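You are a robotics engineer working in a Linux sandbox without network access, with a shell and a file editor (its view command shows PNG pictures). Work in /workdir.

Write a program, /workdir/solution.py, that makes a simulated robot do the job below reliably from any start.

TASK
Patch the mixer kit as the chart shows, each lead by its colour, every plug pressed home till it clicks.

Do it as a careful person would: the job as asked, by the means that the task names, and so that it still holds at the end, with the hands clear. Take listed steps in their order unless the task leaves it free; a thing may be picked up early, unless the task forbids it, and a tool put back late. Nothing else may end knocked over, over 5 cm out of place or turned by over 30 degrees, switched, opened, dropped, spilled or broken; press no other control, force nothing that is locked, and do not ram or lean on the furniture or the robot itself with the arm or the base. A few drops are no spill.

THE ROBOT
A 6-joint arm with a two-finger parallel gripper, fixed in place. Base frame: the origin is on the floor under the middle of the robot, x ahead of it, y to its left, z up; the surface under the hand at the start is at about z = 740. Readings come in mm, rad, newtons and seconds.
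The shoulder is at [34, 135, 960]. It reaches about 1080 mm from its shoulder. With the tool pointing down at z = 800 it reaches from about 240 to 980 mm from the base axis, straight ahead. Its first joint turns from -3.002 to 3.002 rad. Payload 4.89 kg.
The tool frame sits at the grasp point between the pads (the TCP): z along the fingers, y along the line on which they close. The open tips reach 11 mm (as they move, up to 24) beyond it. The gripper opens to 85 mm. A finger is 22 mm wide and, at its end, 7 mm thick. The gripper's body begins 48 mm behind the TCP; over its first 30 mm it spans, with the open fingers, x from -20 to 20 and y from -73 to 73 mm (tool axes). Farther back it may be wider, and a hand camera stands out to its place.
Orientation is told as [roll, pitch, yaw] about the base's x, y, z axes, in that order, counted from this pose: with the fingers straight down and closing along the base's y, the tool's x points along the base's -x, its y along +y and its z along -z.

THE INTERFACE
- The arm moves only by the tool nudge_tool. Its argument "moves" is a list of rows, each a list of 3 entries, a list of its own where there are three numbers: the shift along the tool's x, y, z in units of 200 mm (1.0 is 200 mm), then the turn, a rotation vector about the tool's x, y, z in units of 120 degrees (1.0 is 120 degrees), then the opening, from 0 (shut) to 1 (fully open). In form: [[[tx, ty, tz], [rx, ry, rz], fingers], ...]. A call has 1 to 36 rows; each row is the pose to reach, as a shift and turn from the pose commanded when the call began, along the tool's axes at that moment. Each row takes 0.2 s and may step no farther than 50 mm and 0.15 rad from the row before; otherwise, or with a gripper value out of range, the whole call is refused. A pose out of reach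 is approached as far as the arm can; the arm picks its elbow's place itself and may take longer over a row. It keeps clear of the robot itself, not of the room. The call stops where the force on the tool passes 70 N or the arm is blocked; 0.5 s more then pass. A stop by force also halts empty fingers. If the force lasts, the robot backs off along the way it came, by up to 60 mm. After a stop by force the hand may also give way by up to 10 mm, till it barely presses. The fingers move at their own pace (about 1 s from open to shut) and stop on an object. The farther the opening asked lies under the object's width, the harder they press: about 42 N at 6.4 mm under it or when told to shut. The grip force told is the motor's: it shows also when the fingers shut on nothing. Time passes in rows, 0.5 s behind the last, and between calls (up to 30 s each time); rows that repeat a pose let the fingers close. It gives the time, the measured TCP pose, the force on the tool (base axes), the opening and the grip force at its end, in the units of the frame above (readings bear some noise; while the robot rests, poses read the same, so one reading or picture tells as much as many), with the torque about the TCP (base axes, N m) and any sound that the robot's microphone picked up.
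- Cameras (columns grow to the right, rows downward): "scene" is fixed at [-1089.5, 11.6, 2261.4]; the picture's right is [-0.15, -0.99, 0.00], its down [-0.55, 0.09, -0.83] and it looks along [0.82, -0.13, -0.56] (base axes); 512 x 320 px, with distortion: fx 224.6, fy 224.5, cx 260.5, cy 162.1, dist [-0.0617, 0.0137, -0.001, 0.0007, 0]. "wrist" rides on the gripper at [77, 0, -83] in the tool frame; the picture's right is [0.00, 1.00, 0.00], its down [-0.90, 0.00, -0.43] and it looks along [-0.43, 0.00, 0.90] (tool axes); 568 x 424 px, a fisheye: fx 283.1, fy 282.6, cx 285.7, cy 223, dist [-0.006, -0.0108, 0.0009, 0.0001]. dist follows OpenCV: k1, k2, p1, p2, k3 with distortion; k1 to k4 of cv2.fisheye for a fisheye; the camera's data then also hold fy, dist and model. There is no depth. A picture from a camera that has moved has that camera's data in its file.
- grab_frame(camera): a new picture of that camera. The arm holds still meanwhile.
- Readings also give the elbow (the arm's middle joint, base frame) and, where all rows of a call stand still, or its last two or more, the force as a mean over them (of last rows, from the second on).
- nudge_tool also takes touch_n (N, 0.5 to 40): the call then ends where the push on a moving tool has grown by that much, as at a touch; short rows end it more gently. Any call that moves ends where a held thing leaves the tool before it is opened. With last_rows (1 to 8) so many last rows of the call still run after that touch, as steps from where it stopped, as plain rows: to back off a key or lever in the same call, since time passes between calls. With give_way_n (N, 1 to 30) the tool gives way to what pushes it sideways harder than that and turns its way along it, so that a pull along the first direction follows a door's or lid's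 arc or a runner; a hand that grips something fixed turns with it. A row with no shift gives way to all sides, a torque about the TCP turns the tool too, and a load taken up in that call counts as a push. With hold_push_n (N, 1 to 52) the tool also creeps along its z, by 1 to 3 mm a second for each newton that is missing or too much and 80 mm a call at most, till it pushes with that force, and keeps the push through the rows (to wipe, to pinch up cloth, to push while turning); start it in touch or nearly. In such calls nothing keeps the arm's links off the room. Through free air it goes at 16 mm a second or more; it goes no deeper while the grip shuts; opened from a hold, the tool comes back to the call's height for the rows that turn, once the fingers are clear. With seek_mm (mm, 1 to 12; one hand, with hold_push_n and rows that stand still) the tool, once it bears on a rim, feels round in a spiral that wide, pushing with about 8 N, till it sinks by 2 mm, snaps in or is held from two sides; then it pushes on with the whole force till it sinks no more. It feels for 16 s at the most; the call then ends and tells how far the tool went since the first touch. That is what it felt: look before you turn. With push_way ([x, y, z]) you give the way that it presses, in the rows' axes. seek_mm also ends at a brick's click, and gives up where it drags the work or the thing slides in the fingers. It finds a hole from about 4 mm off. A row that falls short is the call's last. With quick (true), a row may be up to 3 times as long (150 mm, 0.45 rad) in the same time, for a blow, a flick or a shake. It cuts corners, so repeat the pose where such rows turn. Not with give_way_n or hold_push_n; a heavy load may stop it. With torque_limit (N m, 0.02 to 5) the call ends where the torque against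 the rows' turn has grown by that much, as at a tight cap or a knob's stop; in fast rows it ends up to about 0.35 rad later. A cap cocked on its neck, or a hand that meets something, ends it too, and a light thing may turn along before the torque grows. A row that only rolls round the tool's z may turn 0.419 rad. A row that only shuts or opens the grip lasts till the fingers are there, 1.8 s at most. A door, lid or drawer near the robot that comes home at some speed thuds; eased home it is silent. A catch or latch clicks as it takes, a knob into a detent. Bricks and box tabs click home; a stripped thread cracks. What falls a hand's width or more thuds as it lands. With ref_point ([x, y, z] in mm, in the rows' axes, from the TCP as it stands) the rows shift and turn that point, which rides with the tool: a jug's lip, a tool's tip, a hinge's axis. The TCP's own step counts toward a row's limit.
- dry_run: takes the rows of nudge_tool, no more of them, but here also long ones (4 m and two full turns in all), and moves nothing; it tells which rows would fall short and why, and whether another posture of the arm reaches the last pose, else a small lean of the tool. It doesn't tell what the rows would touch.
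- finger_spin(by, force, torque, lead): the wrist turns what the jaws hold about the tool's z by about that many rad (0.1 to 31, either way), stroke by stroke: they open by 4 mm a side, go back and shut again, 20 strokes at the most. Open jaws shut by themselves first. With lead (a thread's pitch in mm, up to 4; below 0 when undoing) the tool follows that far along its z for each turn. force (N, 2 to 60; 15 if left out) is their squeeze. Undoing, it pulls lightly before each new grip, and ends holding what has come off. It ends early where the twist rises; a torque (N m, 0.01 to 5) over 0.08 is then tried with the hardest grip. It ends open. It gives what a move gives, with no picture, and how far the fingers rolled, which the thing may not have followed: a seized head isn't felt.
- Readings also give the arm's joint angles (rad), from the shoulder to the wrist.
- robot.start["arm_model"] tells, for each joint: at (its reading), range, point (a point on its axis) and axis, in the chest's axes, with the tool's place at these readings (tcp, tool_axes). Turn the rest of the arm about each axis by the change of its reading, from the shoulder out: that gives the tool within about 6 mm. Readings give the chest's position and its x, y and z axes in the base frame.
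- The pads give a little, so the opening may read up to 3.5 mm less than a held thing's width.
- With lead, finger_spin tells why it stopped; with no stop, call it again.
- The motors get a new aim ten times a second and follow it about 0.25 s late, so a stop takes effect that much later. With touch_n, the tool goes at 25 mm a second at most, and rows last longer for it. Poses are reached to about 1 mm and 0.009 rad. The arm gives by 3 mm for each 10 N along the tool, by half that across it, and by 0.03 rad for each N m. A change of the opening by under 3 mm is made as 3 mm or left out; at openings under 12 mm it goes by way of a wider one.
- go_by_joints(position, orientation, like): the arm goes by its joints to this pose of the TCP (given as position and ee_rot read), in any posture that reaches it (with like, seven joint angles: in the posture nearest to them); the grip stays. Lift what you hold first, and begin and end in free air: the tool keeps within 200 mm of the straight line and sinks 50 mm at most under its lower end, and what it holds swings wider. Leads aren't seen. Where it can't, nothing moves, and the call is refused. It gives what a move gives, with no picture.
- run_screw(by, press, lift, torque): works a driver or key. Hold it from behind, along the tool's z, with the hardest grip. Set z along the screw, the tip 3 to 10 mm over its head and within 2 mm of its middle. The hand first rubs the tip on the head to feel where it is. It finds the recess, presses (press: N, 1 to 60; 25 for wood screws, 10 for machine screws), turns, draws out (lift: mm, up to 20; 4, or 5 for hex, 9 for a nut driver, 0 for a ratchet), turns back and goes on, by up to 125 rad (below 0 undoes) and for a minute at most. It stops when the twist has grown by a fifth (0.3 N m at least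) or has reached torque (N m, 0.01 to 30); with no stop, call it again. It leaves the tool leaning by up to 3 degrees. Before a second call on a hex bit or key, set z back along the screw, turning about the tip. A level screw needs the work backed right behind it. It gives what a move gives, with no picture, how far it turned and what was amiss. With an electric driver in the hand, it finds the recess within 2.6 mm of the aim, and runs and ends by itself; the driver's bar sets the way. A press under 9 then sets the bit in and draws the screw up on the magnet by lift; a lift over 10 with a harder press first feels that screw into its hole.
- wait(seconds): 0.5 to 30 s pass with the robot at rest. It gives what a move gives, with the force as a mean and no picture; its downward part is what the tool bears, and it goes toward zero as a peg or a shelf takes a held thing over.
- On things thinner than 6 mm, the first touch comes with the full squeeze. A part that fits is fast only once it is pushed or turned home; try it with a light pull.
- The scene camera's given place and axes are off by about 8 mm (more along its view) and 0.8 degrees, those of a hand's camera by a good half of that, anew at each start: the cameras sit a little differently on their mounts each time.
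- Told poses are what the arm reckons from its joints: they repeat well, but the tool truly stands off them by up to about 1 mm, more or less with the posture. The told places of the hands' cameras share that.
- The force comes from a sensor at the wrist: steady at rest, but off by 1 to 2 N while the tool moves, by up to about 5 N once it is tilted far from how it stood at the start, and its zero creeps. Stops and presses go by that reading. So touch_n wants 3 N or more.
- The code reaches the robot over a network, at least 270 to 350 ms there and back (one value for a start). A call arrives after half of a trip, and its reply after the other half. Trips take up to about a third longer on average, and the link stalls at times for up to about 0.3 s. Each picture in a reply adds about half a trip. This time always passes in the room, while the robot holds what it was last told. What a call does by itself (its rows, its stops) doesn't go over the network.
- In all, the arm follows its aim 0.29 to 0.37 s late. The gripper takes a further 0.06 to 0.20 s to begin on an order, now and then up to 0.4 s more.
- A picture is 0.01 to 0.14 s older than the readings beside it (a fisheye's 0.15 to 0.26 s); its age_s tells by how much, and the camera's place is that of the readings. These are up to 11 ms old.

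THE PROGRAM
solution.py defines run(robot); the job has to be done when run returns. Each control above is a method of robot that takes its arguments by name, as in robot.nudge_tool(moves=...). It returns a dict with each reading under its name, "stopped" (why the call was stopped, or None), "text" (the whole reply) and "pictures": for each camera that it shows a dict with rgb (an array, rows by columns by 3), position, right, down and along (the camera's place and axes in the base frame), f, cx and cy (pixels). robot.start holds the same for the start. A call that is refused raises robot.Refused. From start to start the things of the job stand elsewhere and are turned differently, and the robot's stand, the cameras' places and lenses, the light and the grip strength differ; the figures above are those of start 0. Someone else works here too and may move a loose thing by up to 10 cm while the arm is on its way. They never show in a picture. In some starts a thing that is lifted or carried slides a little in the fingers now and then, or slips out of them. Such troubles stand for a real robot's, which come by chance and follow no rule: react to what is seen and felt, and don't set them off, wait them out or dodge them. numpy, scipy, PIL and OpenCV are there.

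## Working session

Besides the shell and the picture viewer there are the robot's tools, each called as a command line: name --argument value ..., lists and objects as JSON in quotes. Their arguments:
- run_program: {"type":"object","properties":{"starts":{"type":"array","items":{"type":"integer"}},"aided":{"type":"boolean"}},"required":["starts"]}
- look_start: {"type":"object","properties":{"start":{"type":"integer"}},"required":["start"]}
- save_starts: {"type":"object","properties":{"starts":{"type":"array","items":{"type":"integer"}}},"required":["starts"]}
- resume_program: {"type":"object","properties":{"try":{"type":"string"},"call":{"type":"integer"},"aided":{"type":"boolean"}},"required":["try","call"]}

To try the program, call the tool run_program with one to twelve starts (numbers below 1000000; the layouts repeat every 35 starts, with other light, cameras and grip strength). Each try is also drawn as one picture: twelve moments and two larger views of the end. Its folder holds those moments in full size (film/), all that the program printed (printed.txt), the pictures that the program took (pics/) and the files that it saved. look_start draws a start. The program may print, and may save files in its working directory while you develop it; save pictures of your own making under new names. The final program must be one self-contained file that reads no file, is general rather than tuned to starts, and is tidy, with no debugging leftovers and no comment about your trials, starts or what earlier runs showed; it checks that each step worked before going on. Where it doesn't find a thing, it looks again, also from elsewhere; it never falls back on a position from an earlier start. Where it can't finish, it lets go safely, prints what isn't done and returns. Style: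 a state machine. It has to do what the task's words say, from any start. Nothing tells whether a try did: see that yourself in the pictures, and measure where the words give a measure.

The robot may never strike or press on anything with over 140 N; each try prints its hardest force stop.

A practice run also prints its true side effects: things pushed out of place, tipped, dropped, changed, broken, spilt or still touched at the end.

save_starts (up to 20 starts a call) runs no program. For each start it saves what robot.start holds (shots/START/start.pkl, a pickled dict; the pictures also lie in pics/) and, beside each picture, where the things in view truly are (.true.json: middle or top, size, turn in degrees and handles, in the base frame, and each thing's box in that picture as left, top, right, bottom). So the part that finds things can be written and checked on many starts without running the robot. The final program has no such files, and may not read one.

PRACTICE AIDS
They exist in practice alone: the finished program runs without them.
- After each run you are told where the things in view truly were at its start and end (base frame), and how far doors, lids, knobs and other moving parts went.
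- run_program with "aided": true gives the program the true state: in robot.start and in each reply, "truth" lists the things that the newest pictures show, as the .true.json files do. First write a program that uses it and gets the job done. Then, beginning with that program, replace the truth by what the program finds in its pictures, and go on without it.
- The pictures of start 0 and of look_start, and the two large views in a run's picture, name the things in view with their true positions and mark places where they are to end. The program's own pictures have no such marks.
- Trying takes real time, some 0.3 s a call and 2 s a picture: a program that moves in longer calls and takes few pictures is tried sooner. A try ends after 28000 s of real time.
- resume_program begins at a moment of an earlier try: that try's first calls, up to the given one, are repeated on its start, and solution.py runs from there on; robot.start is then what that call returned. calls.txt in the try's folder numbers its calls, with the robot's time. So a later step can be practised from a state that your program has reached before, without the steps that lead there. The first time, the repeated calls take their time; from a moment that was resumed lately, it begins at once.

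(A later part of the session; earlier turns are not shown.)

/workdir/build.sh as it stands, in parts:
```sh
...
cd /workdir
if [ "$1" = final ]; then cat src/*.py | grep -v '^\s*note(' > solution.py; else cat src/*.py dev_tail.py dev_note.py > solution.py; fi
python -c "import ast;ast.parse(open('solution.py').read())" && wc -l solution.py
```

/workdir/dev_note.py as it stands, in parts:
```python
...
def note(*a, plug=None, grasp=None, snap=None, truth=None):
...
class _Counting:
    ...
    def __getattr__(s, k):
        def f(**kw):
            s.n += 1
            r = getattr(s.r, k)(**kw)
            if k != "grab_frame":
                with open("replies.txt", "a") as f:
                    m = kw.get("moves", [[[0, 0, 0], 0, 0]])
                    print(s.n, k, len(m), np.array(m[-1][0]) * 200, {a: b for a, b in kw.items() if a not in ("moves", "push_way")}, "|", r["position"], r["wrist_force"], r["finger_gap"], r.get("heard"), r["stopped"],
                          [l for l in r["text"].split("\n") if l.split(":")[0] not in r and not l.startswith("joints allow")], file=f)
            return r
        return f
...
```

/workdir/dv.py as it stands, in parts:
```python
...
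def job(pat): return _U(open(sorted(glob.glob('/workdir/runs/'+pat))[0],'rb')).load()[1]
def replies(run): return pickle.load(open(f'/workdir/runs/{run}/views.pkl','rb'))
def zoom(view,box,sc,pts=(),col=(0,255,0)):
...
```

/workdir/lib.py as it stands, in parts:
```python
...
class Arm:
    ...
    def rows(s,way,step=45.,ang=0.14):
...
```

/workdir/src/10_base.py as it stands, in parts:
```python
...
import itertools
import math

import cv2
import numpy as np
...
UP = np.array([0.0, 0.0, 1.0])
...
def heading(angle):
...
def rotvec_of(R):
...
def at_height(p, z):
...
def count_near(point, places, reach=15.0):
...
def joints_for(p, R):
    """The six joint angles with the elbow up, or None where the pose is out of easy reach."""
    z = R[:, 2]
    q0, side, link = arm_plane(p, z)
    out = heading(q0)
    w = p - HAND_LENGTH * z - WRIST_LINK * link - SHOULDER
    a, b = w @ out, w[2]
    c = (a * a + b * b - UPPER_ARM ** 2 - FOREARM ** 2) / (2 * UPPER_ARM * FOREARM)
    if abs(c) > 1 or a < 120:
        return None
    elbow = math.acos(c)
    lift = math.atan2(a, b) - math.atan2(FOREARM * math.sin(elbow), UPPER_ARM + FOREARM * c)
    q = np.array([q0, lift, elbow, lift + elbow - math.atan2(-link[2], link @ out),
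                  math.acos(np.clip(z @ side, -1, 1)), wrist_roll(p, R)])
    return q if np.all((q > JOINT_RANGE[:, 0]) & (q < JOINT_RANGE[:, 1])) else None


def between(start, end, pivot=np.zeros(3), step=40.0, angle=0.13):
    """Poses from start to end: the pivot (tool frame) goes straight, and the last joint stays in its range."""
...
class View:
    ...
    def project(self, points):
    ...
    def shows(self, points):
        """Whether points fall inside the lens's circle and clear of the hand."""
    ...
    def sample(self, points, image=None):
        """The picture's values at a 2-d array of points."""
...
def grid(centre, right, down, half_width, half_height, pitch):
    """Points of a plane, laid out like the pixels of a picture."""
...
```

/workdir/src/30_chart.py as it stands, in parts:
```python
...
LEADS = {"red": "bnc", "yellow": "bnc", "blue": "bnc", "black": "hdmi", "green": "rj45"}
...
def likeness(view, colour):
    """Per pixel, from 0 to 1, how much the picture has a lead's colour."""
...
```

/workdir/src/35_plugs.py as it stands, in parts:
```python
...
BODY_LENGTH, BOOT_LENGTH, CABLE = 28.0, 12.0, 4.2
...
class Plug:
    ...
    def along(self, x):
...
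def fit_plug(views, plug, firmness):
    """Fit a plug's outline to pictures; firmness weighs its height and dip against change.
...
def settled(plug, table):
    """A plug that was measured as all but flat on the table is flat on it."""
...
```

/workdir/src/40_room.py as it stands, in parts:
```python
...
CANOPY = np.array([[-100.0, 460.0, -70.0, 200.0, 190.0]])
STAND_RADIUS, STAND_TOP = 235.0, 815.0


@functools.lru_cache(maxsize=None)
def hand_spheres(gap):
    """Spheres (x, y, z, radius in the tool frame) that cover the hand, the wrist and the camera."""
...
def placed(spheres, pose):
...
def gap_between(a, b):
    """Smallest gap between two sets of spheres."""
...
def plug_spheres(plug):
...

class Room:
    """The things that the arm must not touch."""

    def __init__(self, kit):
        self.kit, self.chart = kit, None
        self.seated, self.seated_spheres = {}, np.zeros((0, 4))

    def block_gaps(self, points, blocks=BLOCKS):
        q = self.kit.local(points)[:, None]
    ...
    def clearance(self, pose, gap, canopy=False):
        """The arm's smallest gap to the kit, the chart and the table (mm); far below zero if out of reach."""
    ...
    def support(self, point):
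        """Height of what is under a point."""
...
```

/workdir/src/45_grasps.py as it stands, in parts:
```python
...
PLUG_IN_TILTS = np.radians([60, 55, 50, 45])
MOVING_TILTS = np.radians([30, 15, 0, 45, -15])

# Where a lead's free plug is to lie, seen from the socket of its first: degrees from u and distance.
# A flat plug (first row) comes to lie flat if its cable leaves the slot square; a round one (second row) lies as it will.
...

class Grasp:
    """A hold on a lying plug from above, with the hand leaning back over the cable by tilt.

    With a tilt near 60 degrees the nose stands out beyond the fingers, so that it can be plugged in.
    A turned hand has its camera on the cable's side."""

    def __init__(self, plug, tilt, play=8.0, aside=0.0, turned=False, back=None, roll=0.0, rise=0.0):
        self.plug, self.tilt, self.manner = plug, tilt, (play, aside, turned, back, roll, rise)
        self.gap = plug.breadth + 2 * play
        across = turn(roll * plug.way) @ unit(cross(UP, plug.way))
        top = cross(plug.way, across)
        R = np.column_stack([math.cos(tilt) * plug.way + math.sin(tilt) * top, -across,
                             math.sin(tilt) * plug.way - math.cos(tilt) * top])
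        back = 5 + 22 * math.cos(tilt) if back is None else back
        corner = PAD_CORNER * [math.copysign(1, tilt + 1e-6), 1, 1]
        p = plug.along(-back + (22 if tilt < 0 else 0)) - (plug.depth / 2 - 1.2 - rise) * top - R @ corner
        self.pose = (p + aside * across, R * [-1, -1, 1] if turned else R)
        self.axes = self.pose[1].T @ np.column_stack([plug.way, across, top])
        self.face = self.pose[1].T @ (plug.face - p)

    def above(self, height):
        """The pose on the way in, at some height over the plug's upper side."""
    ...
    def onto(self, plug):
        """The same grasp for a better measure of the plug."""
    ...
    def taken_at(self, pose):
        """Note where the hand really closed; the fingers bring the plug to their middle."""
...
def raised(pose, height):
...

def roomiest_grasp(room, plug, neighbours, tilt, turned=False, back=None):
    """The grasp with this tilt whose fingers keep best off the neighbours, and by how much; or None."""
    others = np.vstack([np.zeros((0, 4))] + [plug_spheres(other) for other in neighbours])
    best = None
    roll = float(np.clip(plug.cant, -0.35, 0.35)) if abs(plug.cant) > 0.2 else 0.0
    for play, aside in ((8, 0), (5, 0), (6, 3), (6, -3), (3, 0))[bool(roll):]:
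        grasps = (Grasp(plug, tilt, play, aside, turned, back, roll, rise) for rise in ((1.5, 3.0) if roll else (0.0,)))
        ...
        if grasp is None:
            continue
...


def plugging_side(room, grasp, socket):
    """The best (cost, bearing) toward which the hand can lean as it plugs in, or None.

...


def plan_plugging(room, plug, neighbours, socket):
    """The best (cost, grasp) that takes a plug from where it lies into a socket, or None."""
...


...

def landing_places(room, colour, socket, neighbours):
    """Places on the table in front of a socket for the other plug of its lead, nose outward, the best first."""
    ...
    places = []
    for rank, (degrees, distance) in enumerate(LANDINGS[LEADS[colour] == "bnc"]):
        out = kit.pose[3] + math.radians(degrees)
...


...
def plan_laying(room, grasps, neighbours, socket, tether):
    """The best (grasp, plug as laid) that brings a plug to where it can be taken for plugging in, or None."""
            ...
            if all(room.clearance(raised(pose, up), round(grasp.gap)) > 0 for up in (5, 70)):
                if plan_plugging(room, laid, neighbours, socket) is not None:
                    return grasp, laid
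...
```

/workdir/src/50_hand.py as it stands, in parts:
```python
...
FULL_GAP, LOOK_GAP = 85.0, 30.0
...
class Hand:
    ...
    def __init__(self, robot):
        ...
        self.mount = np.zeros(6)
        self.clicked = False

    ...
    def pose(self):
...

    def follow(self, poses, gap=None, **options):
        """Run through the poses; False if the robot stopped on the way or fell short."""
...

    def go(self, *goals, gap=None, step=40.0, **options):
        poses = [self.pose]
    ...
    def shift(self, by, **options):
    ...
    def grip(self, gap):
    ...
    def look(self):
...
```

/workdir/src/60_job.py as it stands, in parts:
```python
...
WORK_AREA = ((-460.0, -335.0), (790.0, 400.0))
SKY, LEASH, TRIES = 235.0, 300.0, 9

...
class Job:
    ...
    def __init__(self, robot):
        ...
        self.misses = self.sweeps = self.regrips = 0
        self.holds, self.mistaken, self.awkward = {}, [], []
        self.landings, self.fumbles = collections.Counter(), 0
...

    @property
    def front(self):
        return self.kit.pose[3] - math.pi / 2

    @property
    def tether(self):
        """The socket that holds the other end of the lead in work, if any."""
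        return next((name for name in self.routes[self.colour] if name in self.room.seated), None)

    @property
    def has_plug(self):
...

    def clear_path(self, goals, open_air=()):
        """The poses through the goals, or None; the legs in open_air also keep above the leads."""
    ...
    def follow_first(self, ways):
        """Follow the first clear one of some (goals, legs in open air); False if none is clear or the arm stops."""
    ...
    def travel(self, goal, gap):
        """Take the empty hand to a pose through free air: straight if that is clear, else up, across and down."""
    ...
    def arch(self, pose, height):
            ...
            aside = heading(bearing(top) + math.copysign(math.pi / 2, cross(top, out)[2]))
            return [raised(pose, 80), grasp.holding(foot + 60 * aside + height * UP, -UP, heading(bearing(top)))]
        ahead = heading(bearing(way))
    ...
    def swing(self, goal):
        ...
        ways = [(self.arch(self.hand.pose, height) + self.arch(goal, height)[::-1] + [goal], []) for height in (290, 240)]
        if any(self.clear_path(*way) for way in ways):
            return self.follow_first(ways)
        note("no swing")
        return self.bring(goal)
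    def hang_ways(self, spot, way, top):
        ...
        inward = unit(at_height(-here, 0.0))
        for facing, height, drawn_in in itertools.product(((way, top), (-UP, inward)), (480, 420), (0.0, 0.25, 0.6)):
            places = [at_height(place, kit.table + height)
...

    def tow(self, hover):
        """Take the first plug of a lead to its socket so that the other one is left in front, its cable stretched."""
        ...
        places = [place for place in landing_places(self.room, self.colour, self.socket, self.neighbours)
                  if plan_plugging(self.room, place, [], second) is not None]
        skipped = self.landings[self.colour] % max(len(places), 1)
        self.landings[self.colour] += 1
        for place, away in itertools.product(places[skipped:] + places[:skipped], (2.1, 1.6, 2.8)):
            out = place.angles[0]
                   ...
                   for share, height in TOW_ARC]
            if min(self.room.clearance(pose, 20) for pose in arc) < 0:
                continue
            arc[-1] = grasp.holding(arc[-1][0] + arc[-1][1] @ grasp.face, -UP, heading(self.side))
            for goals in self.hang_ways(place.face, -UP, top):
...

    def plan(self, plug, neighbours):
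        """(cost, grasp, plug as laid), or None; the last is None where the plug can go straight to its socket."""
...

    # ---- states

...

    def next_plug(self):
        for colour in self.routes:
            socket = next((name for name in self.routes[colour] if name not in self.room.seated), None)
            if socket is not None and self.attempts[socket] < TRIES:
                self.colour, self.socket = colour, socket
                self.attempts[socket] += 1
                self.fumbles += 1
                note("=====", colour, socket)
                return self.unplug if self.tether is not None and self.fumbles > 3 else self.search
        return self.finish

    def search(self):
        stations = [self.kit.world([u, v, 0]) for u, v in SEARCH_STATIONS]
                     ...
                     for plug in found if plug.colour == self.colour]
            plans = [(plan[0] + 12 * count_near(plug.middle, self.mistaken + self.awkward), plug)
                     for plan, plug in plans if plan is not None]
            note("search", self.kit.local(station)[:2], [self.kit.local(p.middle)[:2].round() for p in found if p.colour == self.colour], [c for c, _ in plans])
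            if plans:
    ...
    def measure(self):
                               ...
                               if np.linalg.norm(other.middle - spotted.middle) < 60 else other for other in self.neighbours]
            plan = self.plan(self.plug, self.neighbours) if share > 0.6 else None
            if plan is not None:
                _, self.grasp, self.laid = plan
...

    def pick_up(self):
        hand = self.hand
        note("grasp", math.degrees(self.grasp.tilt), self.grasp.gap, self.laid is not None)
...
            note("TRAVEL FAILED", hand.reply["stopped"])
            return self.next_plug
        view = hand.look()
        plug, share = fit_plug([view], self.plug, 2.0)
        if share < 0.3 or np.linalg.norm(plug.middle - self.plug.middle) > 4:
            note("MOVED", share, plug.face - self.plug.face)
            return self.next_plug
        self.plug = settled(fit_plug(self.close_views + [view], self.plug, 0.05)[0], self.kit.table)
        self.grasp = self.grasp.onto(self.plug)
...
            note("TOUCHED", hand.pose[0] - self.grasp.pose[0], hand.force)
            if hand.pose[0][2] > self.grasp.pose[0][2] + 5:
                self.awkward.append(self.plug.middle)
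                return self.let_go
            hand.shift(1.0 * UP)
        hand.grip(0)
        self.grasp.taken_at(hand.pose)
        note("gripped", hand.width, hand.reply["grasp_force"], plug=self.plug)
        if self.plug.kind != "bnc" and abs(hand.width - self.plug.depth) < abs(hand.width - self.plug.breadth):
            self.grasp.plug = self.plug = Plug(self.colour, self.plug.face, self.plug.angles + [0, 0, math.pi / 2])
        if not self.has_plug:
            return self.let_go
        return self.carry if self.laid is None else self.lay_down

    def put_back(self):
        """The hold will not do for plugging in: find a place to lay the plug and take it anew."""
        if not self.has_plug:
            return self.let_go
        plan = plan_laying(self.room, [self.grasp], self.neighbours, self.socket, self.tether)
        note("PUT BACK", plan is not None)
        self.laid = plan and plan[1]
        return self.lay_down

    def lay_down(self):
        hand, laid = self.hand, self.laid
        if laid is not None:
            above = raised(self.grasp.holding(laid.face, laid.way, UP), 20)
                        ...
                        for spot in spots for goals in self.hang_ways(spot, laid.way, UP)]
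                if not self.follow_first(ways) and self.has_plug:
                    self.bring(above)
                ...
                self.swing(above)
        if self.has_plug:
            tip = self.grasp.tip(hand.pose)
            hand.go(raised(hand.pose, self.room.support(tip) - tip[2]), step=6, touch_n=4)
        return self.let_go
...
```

View /workdir/v/a.png

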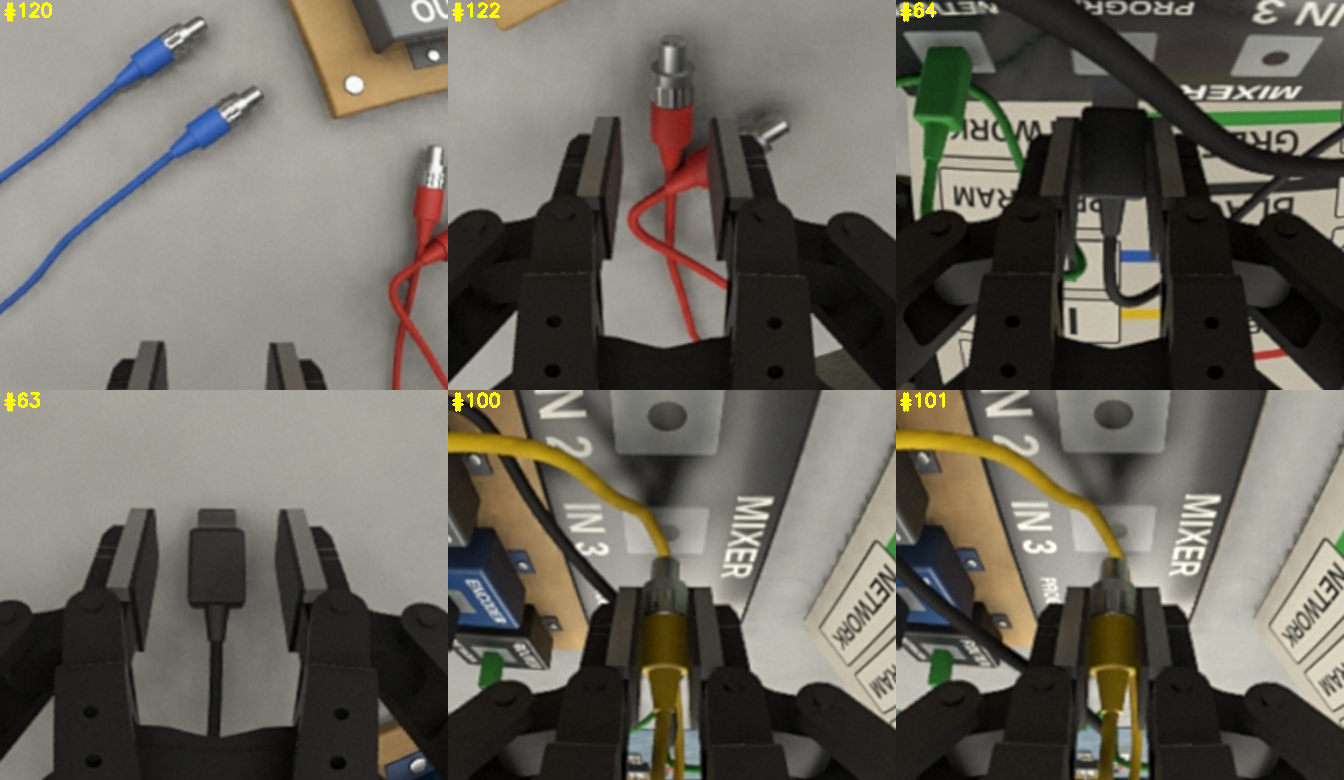

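```bash
cd /workdir
cat > dev_tail.py <<'EOF'


RESUME = None
SNAP = True
KEEP = ("next_plug", "carry", "aim", "lay_down", "pick_up", "measure")
HOOKS = {}
EOF
python - <<'EOF'
def sub(f,a,b):
    s=open(f).read(); assert s.count(a)==1,(f,a,s.count(a)); open(f,'w').write(s.replace(a,b))
def cut(f,a,b,new):
    s=open(f).read(); i=s.index(a); j=s.index(b,i) if b else len(s); open(f,'w').write(s[:i]+new+s[j:])
J='src/60_job.py'; G='src/45_grasps.py'; H='src/50_hand.py'; P='src/35_plugs.py'
sub('dev_note.py','''            if k != "grab_frame":''','''            if k == "dry_run":
                if "would fall short" in r: print(s.n, "DRY", r["text"][-150:], file=open("replies.txt", "a"))
            elif k != "grab_frame":''')
sub('dev_note.py','''[l for l in r["text"].split("\\n") if l.split(":")[0] not in r and not l.startswith("joints allow")]''','''[l for l in r["text"].split("\\n") if l.startswith("out of")]''')
cut(H,'    def follow(self','    def go(self','''    def rows(self, poses):
        p0, R0 = self.pose
        return [[(R0.T @ (p - p0) / 200).tolist(), (rotvec_of(R0.T @ R) / math.radians(120)).tolist(),
                 min(1.0, self.gap / FULL_GAP)] for p, R in poses]

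    def can_follow(self, poses):
        """Whether the arm gets through the poses without meeting the robot's own body."""
        return "would fall short" not in self.robot.dry_run(moves=self.rows(poses[::-math.ceil(len(poses) / 36)][::-1]))

    def follow(self, poses, gap=None, **options):
        """Run through the poses; False if the robot stopped on the way or fell short."""
        self.gap = self.gap if gap is None else gap
        for i in range(0, len(poses), 36):
            self.reply = self.robot.nudge_tool(moves=self.rows(poses[i:i + 36]), **options)
            heard = str(self.reply.get("heard"))
            self.clicked |= "snap" in heard or "click" in heard
            self.popped |= "pop" in heard
            if self.reply["stopped"] or np.linalg.norm(self.pose[0] - poses[i:i + 36][-1][0]) > 10:
                return False
        return True

''')
sub(H,'self.clicked = False','self.clicked = self.popped = False')
sub(J,'''                return None
        return poses[1:]
''','''                return None
        return poses[1:] if self.hand.can_follow(poses[1:]) else None
''')
sub(J,'''        if any(self.clear_path(*way) for way in ways):
            return self.follow_first(ways)
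''','''        poses = next(filter(None, itertools.starmap(self.clear_path, ways)), None)
        if poses is not None:
            return self.hand.follow(poses)
''')
sub(J,'grasp.holding(foot + 60 * aside + height * UP,','grasp.holding(foot + 115 * aside + 0.92 * height * UP,')
cut(J,'        for facing, height, drawn_in in','    def tow(','''        for facing, lower, drawn_in in itertools.product(((way, top), (-UP, inward)), (0, 50), (0.0, 0.25, 0.6)):
            places = [at_height(here + drawn_in * (corner - here), kit.table + 480 - lower),
                      at_height(corner + drawn_in * (spot - corner), kit.table + 450 - lower)]
            yield [raised(start, 50), *[self.grasp.holding(place, *facing) for place in places],
                   self.grasp.holding(at_height(spot, kit.table + 380), way, top)]

''')
sub(J,'(2.1, 1.6, 2.8)','(2.1, 2.8, 1.6)')
sub(J,'''            if min(self.room.clearance(pose, 20) for pose in arc) < 0:
                continue
''','''            if min(self.room.clearance(pose, 20) for pose in arc) < 0 or not self.hand.can_reach(arc[0]):
                continue
''')
sub(H,'''    def follow(self''','''    def can_reach(self, pose):
        poses = between(self.pose, pose, step=120.0, angle=0.4)
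        return not re.search(rf"^[^(]*\\b{len(poses)}\\b", self.robot.dry_run(moves=self.rows(poses)).get("would fall short", ""))

    def follow(self''')
sub('src/10_base.py','import math\n','import math\nimport re\n')
cut(G,'# Where a lead','class Grasp','''CABLE_HOLDS = (64.0, 80.0)

# Where a lead's free plug is set down, seen from the socket of its first plug: degrees from u, and distance.
LANDINGS = ((-72, 305), (-90, 290), (-60, 320), (-108, 305), (-50, 330), (-120, 320))


''')
sub(G,'enumerate(LANDINGS[LEADS[colour] == "bnc"])','enumerate(LANDINGS)')
sub(G,'''        self.gap = plug.breadth + 2 * play
''','''        self.by_cable = back is not None and back > BODY_LENGTH + BOOT_LENGTH
        self.breadth = CABLE if self.by_cable else plug.breadth
        self.gap = self.breadth + 2 * play
''')
cut(G,'def roomiest_grasp(','def plugging_side(','''def roomiest_grasp(room, plug, litter, tilt, turned=False, back=None):
    """The grasp with this tilt whose fingers keep best off the litter (spheres), and by how much; or (None, -inf)."""
    best = (None, -math.inf)
    roll = float(np.clip(plug.cant, -0.35, 0.35)) if abs(plug.cant) > 0.2 else 0.0
    for play, aside in ((8, 0), (5, 0), (6, 3), (6, -3), (3, 0))[bool(roll):]:
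        grasps = (Grasp(plug, tilt, play, aside, turned, back, roll, rise) for rise in ((1.5, 3.0) if roll else (0.0,)))
        grasp = next((g for g in grasps if all(room.clearance(g.above(up), g.gap) >= 0 for up in (0, 25, 70))), None)
        if grasp is None:
            continue
        free = min(gap_between(placed(hand_spheres(gap), grasp.pose), litter) for gap in (grasp.gap, grasp.gap - play))
        if free > best[1] + 1:
            best = (grasp, free)
        if free > 2:
            break
    return best


''')
cut(G,'def plan_plugging(','def landing_places(','''def plan_plugging(room, plug, litter, socket):
    """The best (cost, grasp) that takes a plug from where it lies into a socket, or None."""
    plans = []
    for tilt in PLUG_IN_TILTS:
        grasp, free = roomiest_grasp(room, plug, litter, tilt)
        side = plugging_side(room, grasp, socket) if free >= 0 else None
        if side is not None:
            plans.append((side[0] + 4 * (PLUG_IN_TILTS[0] - tilt) + 0.2 * max(0, 2 - free), grasp))
    return min(plans, key=lambda plan: plan[0], default=None)


def moving_grasps(room, plug, litter, failures):
    """The (cost, grasp), the best first, that can take a plug only to lay it elsewhere.

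    They hold it by its body or by its cable; each failure shifts the choice to the next hold."""
    grasps = []
    for hold, back in enumerate((None,) + CABLE_HOLDS):
        for rank, (tilt, turned) in enumerate(itertools.product(MOVING_TILTS, (False, True))):
            grasp, free = roomiest_grasp(room, plug, litter, tilt, turned, back or 15 + 11 * math.cos(tilt))
            if grasp is not None:
                slant = 0.05 * rank if back is None else abs(tilt)
                grasps.append(((hold - max(0, failures - 1)) % 3 + slant + 0.3 * max(0, 2 - free) + 3 * (free < 0), grasp))
        if grasps and min(cost for cost, _ in grasps) < 1:
            break
    return sorted(grasps, key=lambda item: item[0])


''')
sub(G,'plan_plugging(room, laid, neighbours, socket)','plan_plugging(room, laid, plug_litter(neighbours), socket)')
cut('src/40_room.py','class Room','class Room','''def plug_litter(plugs):
    return np.vstack([NO_SPHERES] + [plug_spheres(plug) for plug in plugs])


def cable_litter(views, plug, table):
    """Small spheres wherever several views agree on a lead's colour near a plug, but for the plug and its own cable."""
    way, across = heading(plug.angles[0]), heading(plug.angles[0] + math.pi / 2)
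    points = np.vstack([grid(at_height(plug.along(-40.0), table + z), way, across, 54, 30, 2.0) for z in (2, 6, 10, 14)])
    behind, aside = (plug.face - points) @ way, np.abs((points - plug.face) @ across)
    shown = np.array([view.shows(points) for view in views])
    litter = [NO_SPHERES]
    for colour in LEADS:
        alike = np.array([view.sample(points, likeness(view, colour)) > 0.5 for view in views])
        own = np.where(behind < 34, plug.breadth / 2 + 3, 5 + 0.15 * (behind - 34)) if colour in (plug.colour, "black") else 0
        filled = np.all(alike | ~shown, axis=0) & (shown.sum(axis=0) >= 2) & (aside >= own)
        litter.append(np.column_stack([points[filled], np.ones(filled.sum())]))
    return np.vstack(litter)


''')
sub('src/40_room.py','STAND_RADIUS, STAND_TOP = 235.0, 815.0\n','STAND_RADIUS, STAND_TOP = 235.0, 815.0\nNO_SPHERES = np.zeros((0, 4))\n')
sub('src/40_room.py','{}, np.zeros((0, 4))','{}, NO_SPHERES')
sub(J,'plan_plugging(self.room, place, [], second)','plan_plugging(self.room, place, NO_SPHERES, second)')
cut(J,'    def plan(self','    # ---- states','''    def plan(self, plug, neighbours, cables=NO_SPHERES):
        """(cost, grasp, plug as laid), or None; the last is None where the plug can go straight to its socket."""
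        litter, failures = np.vstack([plug_litter(neighbours), cables]), count_near(plug.middle, self.awkward)
        plan = plan_plugging(self.room, plug, litter, self.socket) if failures == 0 else None
        if plan is not None:
            return plan[0] + np.linalg.norm(plug.face - self.kit.socket(self.socket)) / 200, plan[1], None
        grasps = moving_grasps(self.room, plug, litter, failures)
        plan = plan_laying(self.room, [grasp for _, grasp in grasps], neighbours, self.socket, self.tether) if grasps else None
        return plan and (20 + grasps[0][0] + 5 * failures + np.linalg.norm(plug.face) / 200, *plan)

''')
cut(J,'    @property\n    def has_plug','    def clear_path','''    @property
    def holding(self):
        return self.hand.gap == 0 and self.hand.width > 1.0

    @property
    def has_plug(self):
        """Whether the fingers lie flat on the plug's sides."""
        return self.holding and abs(self.hand.width - self.plug.breadth) < 1.5

''')
cut(J,'    def next_plug(','    def search(','''    def next_plug(self):
        for tries, (colour, sockets) in itertools.product(TRIES, self.routes.items()):
            socket = next((name for name in sockets if name not in self.room.seated), None)
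            if socket is not None and self.attempts[socket] < tries:
                self.colour, self.socket = colour, socket
                self.attempts[socket] += 1
                self.fumbles += 1
                note("=====", colour, socket)
                return self.unplug if self.tether is not None and self.fumbles > 3 else self.search
        return self.finish

''')
sub(J,'SKY, LEASH, TRIES = 235.0, 300.0, 9','SKY, LEASH = 235.0, 300.0\nTRIES = (8, 16)')
sub(J,'''            plans = [(plan[0] + 12 * count_near(plug.middle, self.mistaken + self.awkward), plug)
                     for plan, plug in plans if plan is not None]
''','''            plans = [((plan[0] if plan else 50) + 12 * count_near(plug.middle, self.mistaken), plug)
                     for plan, plug in plans if plan or self.room.support(plug.face) == self.kit.table]
''')
sub(J,'''            plan = self.plan(self.plug, self.neighbours) if share > 0.6 else None
''','''            cables = cable_litter([self.view] + self.close_views, self.plug, self.kit.table)
            plan = self.plan(self.plug, self.neighbours, cables) if share > 0.6 else None
            note(" litter", len(cables), plan and plan[0])
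''')
cut(J,'    def pick_up(','    def put_back(','''    def pick_up(self):
        hand = self.hand
        note("grasp", math.degrees(self.grasp.tilt), self.grasp.gap, self.laid is not None, self.grasp.by_cable)
        if not self.travel(self.grasp.above(25), self.grasp.gap):
            note("TRAVEL FAILED", hand.reply["stopped"])
            self.awkward.append(self.plug.middle)
            return self.next_plug
        view = hand.look()
        plug, share = fit_plug([view], self.plug, 2.0)
        if share < 0.3 or np.linalg.norm(plug.middle - self.plug.middle) > 4:
            note("MOVED", share, plug.face - self.plug.face)
            self.shifty.append(self.plug.middle)
            if count_near(self.plug.middle, self.shifty, 3.0) < 2:
                return self.next_plug
        else:
            self.plug = fit_plug(self.close_views + [view], self.plug, 0.05)[0]
        self.plug = settled(self.plug, self.kit.table)
        self.grasp = self.grasp.onto(self.plug)
        if not hand.go(self.grasp.above(8), self.grasp.pose, step=8, touch_n=4):
            note("TOUCHED", hand.pose[0] - self.grasp.pose[0], hand.force)
            if hand.pose[0][2] > self.grasp.pose[0][2] + 5:
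                return self.fumble
            hand.shift(1.0 * UP)
        return self.close_fingers

    def close_fingers(self):
        hand, plug = self.hand, self.plug
        hand.grip(0)
        flat = plug.kind != "bnc" and not self.grasp.by_cable
        if flat and self.holding and min(abs(hand.width - plug.breadth), abs(hand.width - plug.depth)) > 0.5:
            note("CANTED", hand.width)
            hand.grip(hand.width + 5)
            hand.grip(0)
        self.grasp.taken_at(hand.pose)
        note("gripped", hand.width, hand.reply["grasp_force"], plug=plug)
        if flat and abs(hand.width - plug.depth) < abs(hand.width - plug.breadth):
            self.grasp.plug = self.plug = Plug(self.colour, plug.face, plug.angles + [0, 0, math.pi / 2])
        widest = 8.0 if self.grasp.by_cable else math.hypot(plug.breadth, plug.depth * flat) + 1.5
        if not self.holding or hand.width > widest:
            return self.fumble
        if self.laid is not None:
            return self.lay_down
        return self.carry if self.has_plug else self.put_back

    def fumble(self):
        self.awkward.append(self.plug.middle)
        return self.let_go

''')
sub(J,'self.holds, self.mistaken, self.awkward = {}, [], []','self.holds, self.mistaken, self.awkward, self.shifty = {}, [], [], []')
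sub(J,'''anew."""
        if not self.has_plug:
''','''anew."""
        if not self.holding:
''')
sub(J,'if not self.follow_first(ways) and self.has_plug:','if not self.follow_first(ways) and self.holding:')
sub(J,'''        if self.has_plug:
            tip = self.grasp.tip(hand.pose)
''','''        if self.holding:
            tip = self.grasp.tip(hand.pose)
''')
EOF
./build.sh; cat > t_lit.py <<'EOF'
from dv import *
import time
ims=[]
for run,call,idx in(('022_start4',179,(53,54,55)),('022_start4',283,(86,87,88)),('022_start3',24,(10,11,12)),('022_start3',113,(38,39,40)),('022_start2',421,(119,120,121)),('022_start4',24,(10,11,12))):
    fs=sorted(glob.glob(f'runs/{run}/st*pick_up.pkl')); f=min(fs,key=lambda f:abs(int(f.split('/st')[-1][:3])-call))
    j=job(f[5:]); j.awkward=[]
    t=time.time(); c=cable_litter([j.view]+j.close_views,j.plug,j.kit.table); t1=time.time(); p=j.plan(j.plug,j.neighbours,c); t2=time.time()
    print(f,len(c),round(t1-t,2),round(t2-t1,2),p and (round(p[0],1),round(math.degrees(p[1].tilt)),p[1].manner,p[2] is not None))
    v=j.close_views[0]; q=v.project(j.plug.along(-30.)).astype(int); box=(max(q[0]-70,0),max(q[1]-70,0),max(q[0]-70,0)+140,max(q[1]-70,0)+140)
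    im=zoom(v,box,3,c[:,:3],(255,0,255))
    if p:
        for s in placed(hand_spheres(p[1].gap),p[1].pose)[[0,1,4,5,8,9]]:
            u=v.project(s[:3]); cv2.circle(im,(int((u[0]-box[0])*3),int((u[1]-box[1])*3)),10,(0,255,255),1)
    ims.append(cv2.resize(im,(420,420)))
cv2.imwrite('v/a.png',np.vstack([np.hstack(ims[:3]),np.hstack(ims[3:])]))
EOF
python t_lit.py
```

```text
1783 solution.py
runs/022_start4/st179_029_pick_up.pkl 361 0.11 0.16 (np.float64(26.4), 0, (8, 0, False, 64.0, 0.0, 0.0), True)
runs/022_start4/st283_046_pick_up.pkl 318 0.11 0.15 (np.float64(26.1), 0, (8, 0, False, 64.0, 0.0, 0.0), True)
runs/022_start3/st024_002_pick_up.pkl 310 0.1 0.09 (np.float64(25.8), -15, (6, 3, False, 25.62518408917975, 0.0, 0.0), True)
runs/022_start3/st113_017_pick_up.pkl 18 0.1 0.02 (np.float64(1.9), 50, (6, 3, False, None, 0.0, 0.0), False)
runs/022_start2/st421_074_pick_up.pkl 229 0.1 0.09 (np.float64(24.9), 0, (5, 0, False, 26.0, 0.0, 0.0), True)
runs/022_start4/st024_002_pick_up.pkl 0 0.1 0.01 (np.float64(0.5), 60, (8, 0, False, None, 0.0, 0.0), False)
```

View /workdir/v/a.png

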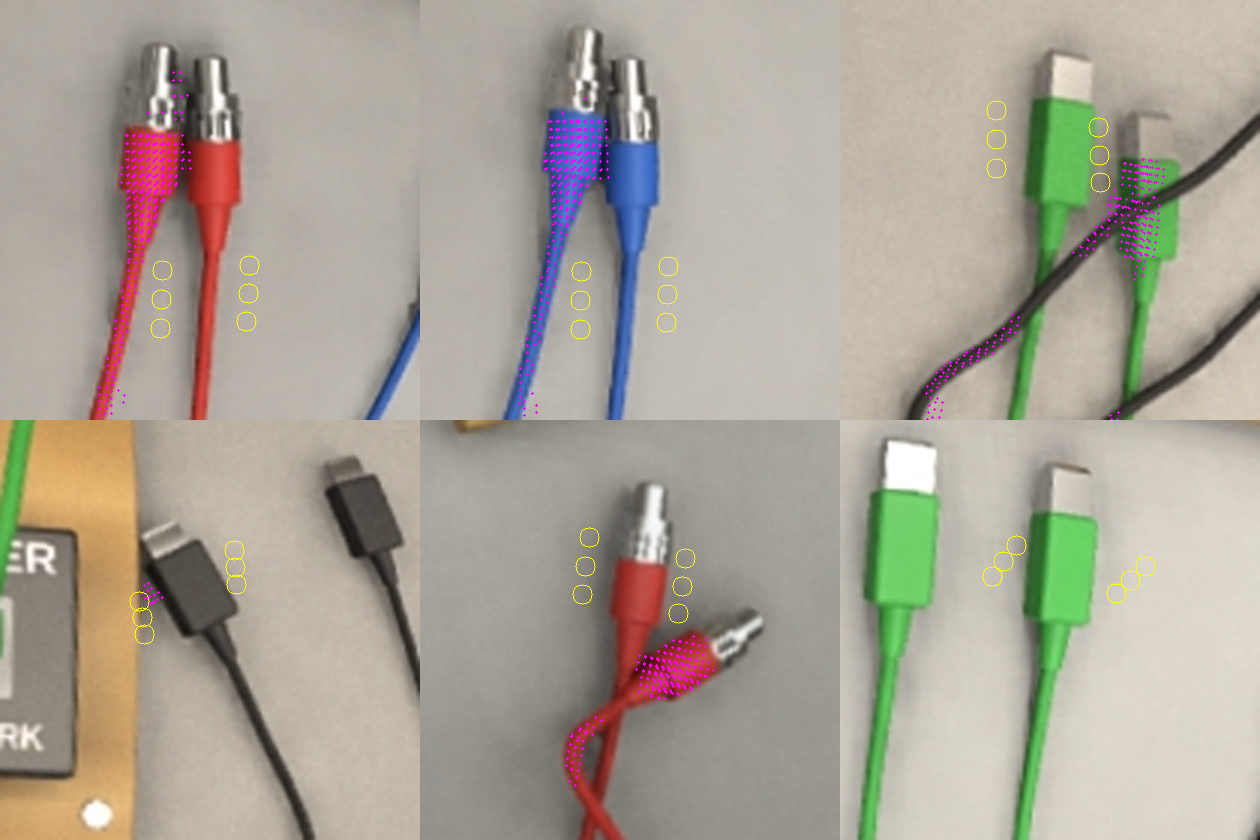

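```bash
cd /workdir && ls && wc -l src/*.py && cat build.sh dev_tail.py dev_note.py sm.sh lg.sh
```

```text
__pycache__
build.sh
dev_note.py
dev_survey.py
dev_tail.py
dv.py
lg.sh
lib.py
mont.py
pics
runs
shots
show.py
sm.sh
solution.py
src
start0
t1.py
t10.py
t11.py
t12.py
t2.py
t3.py
t4.py
t5.py
t6.py
t7.py
t8.py
t9.py
t_chart.py
t_lit.py
t_plan.py
v
vw.py
  230 src/10_base.py
  124 src/20_kit.py
  117 src/30_chart.py
  190 src/35_plugs.py
  152 src/40_room.py
  182 src/45_grasps.py
   65 src/47_held.py
   80 src/50_hand.py
  555 src/60_job.py
 1695 total
#!/bin/bash
cd /workdir
if [ "$1" = final ]; then cat src/*.py | grep -v '^\s*note(' > solution.py; else cat src/*.py dev_tail.py dev_note.py > solution.py; fi
python -c "import ast;ast.parse(open('solution.py').read())" && wc -l solution.py


RESUME = None
SNAP = True
KEEP = ("next_plug", "carry", "aim", "lay_down", "pick_up", "measure")
HOOKS = {}


import pickle, time as _time
np.set_printoptions(precision=1, suppress=True, linewidth=200)
DEV = {"n": 0, "truth": [], "views": []}
_look = Hand.look
def _dev_look(self):
    r = self.robot.grab_frame(camera="wrist")
    DEV["truth"] = r.get("truth", []); DEV["hand"] = self
    r["hand"] = self.reply; r["mount"] = self.mount; r["call"] = self.robot.n
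    DEV["views"].append(r)
    return View(r["pictures"]["wrist"], self.pose, self.width, self.mount)
Hand.look = _dev_look
def _fmt(a):
    if isinstance(a, (float, np.floating)): return f"{a:.2f}"
    if isinstance(a, (list, tuple)): return "[" + " ".join(_fmt(x) for x in a) + "]"
    return str(a)
def _true(colour, mid):
    T = [t for t in DEV["truth"] if t["name"] == colour + " plug"]
    return min(T, key=lambda t: np.linalg.norm(np.array(t["centre"]) - mid), default=None)
def note(*a, plug=None, grasp=None, snap=None, truth=None):
    s = " ".join(_fmt(x) for x in a)
    if grasp is not None:
        p, R = DEV["hand"].pose
        way = R @ grasp.axes[:, 0]; c = p + R @ grasp.face + way * (grasp.plug.shape["nose"] - 40) / 2
        t = _true(grasp.plug.colour, c)
        if t: s += f" | inhand err(way,across,top) {(np.array(t['centre']) - c) @ R @ grasp.axes} tilt {t['tilt']}"
    if plug is not None:
        c = plug.along((plug.shape["nose"] - 40) / 2); t = _true(plug.colour, c)
        s += f" ang {np.degrees(plug.angles)} z {plug.middle[2]:.1f}"
        if t: s += f" | err {(c - t['centre']) @ plug.axes} true yaw {t['yaw'] + 90} tilt {t['tilt']}"
    if truth is not None:
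        s += " | " + " ".join(f"{truth.kit.local(t['centre']).round()} t{t['tilt']}" for t in DEV["truth"] if t["name"] == truth.colour + " plug")
    if snap is not None and SNAP:
        j = snap; k = j.kit
        v = j.look_at(k.world([160, 70, 0]), 470, [j.front], 0.15)
        if v is not None:
            im = np.clip(v.sample(grid(k.world([160, 0, 30]), k.u, -k.v, 440, 290, 2.0)), 0, 255).astype(np.uint8)[:, :, ::-1].copy()
            cv2.putText(im, f"{j.colour} {j.socket} {a[0]}", (3, 284), 0, 0.5, (0, 0, 255)); cv2.imwrite(f"snap{DEV['n']:02d}.png", im); DEV["n"] += 1
    with open("log.txt", "a") as f: print(f"{DEV['hand'].reply['time']:.0f}s #{len(DEV['views'])} c{DEV['hand'].robot.n}" if "hand" in DEV else "", s, file=f)
class _Counting:
    def __init__(s, r, n): s.r, s.n, s.start, s.Refused = r, n, r.start, r.Refused
    def __getattr__(s, k):
        def f(**kw):
            s.n += 1
            r = getattr(s.r, k)(**kw)
            if k == "dry_run":
                if "would fall short" in r: print(s.n, "DRY", r["text"][-150:], file=open("replies.txt", "a"))
            elif k != "grab_frame":
                with open("replies.txt", "a") as f:
                    m = kw.get("moves", [[[0, 0, 0], 0, 0]])
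                    print(s.n, k, len(m), np.array(m[-1][0]) * 200, {a: b for a, b in kw.items() if a not in ("moves", "push_way")}, "|", r["position"], r["wrist_force"], r["finger_gap"], r.get("heard"), r["stopped"],
                          [l for l in r["text"].split("\n") if l.startswith("out of")], file=f)
            return r
        return f
class _P(pickle.Pickler):
    def persistent_id(s, o):
        if isinstance(o, _Counting): return "ROBOT"
        if isinstance(o, type) and globals().get(o.__name__) is o: return o.__name__
class _U(pickle.Unpickler):
    def persistent_load(s, i): return s.robot if i == "ROBOT" else globals()[i]
def run(robot):
    import glob
    robot = _Counting(robot, RESUME[1] if RESUME else 0)
    if RESUME:
        f = sorted(glob.glob(f"/workdir/runs/{RESUME[0]}/st{RESUME[1]:03d}_*.pkl"))[0]
        u = _U(open(f, "rb")); u.robot = robot; name, job = u.load(); job.hand.reply = robot.start; DEV["hand"] = job.hand
        for k, v in Job(robot).__dict__.items(): job.__dict__.setdefault(k, v)
    else:
        job = Job(robot); name = "find_kit"
    state = getattr(job, name)
    try:
        k = 0
        while state is not None:
            if state.__name__ in KEEP:
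                k += 1
                with open(f"st{robot.n:03d}_{k:03d}_{state.__name__}.pkl", "wb") as f: _P(f).dump((state.__name__, job))
            if state.__name__ in HOOKS: state = HOOKS[state.__name__](job)
            else: state = state()
    finally:
        pickle.dump(DEV["views"], open("views.pkl", "wb"))
        print("END", len(job.room.seated) if job.room else None)
#!/bin/bash
# summary of notable events of runs
for r in "$@"; do echo "== $r"; ./lg.sh $r 170 | awk '
/=====/{cur=$4" "$5$6; tag=$1" "$2; n[cur]++; if(n[cur]>1)print tag,"RETRY",cur; next}
/ tow /{tow=$4" "$5}
/measured/{ if(tow!=""){print "   land",cur,"aim",tow,"got",got,"yaw",$6,"roll",$7,"tilt",$NF; tow=""}; if($4<0.75)print cur,$0 ; next}
/search/{ if(match($0,/\[\[[^]]*\]/)) got=substr($0,RSTART+1,RLENGTH-1); next}
/ aim /{ s=$4; gsub(/\[/,"",s); if(s+0>3||s+0<-3||$6+0>6||$6+0<-6||$7+0<0.6)print cur,$0; next}
/released False|TOUCHED|MISSED|SWEEP|SEEK|REGRIP|WITHDRAW|PUT BACK|UNPLUG|NOT FOUND|MOVED|FAILED|no way|no tow|no swing|let go|pulled|POP|CHECK|push (38|44)/{print cur,$0}
/hover/{ if($NF!="None")print cur,$0}
' | cut -c1-150; done
#!/bin/bash
# compact log
sed -E 's/^[0-9]+s //; s/ +/ /g; s/\[ /[/g; s/ \]/]/g; s/ ang \[[^]]*\] z [0-9.]+//; s/inhand err\(way,across,top\)/ih/; s/true yaw [-0-9.]+ //; s/\.00//g' runs/$1/log.txt | cut -c1-${2:-150}
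```

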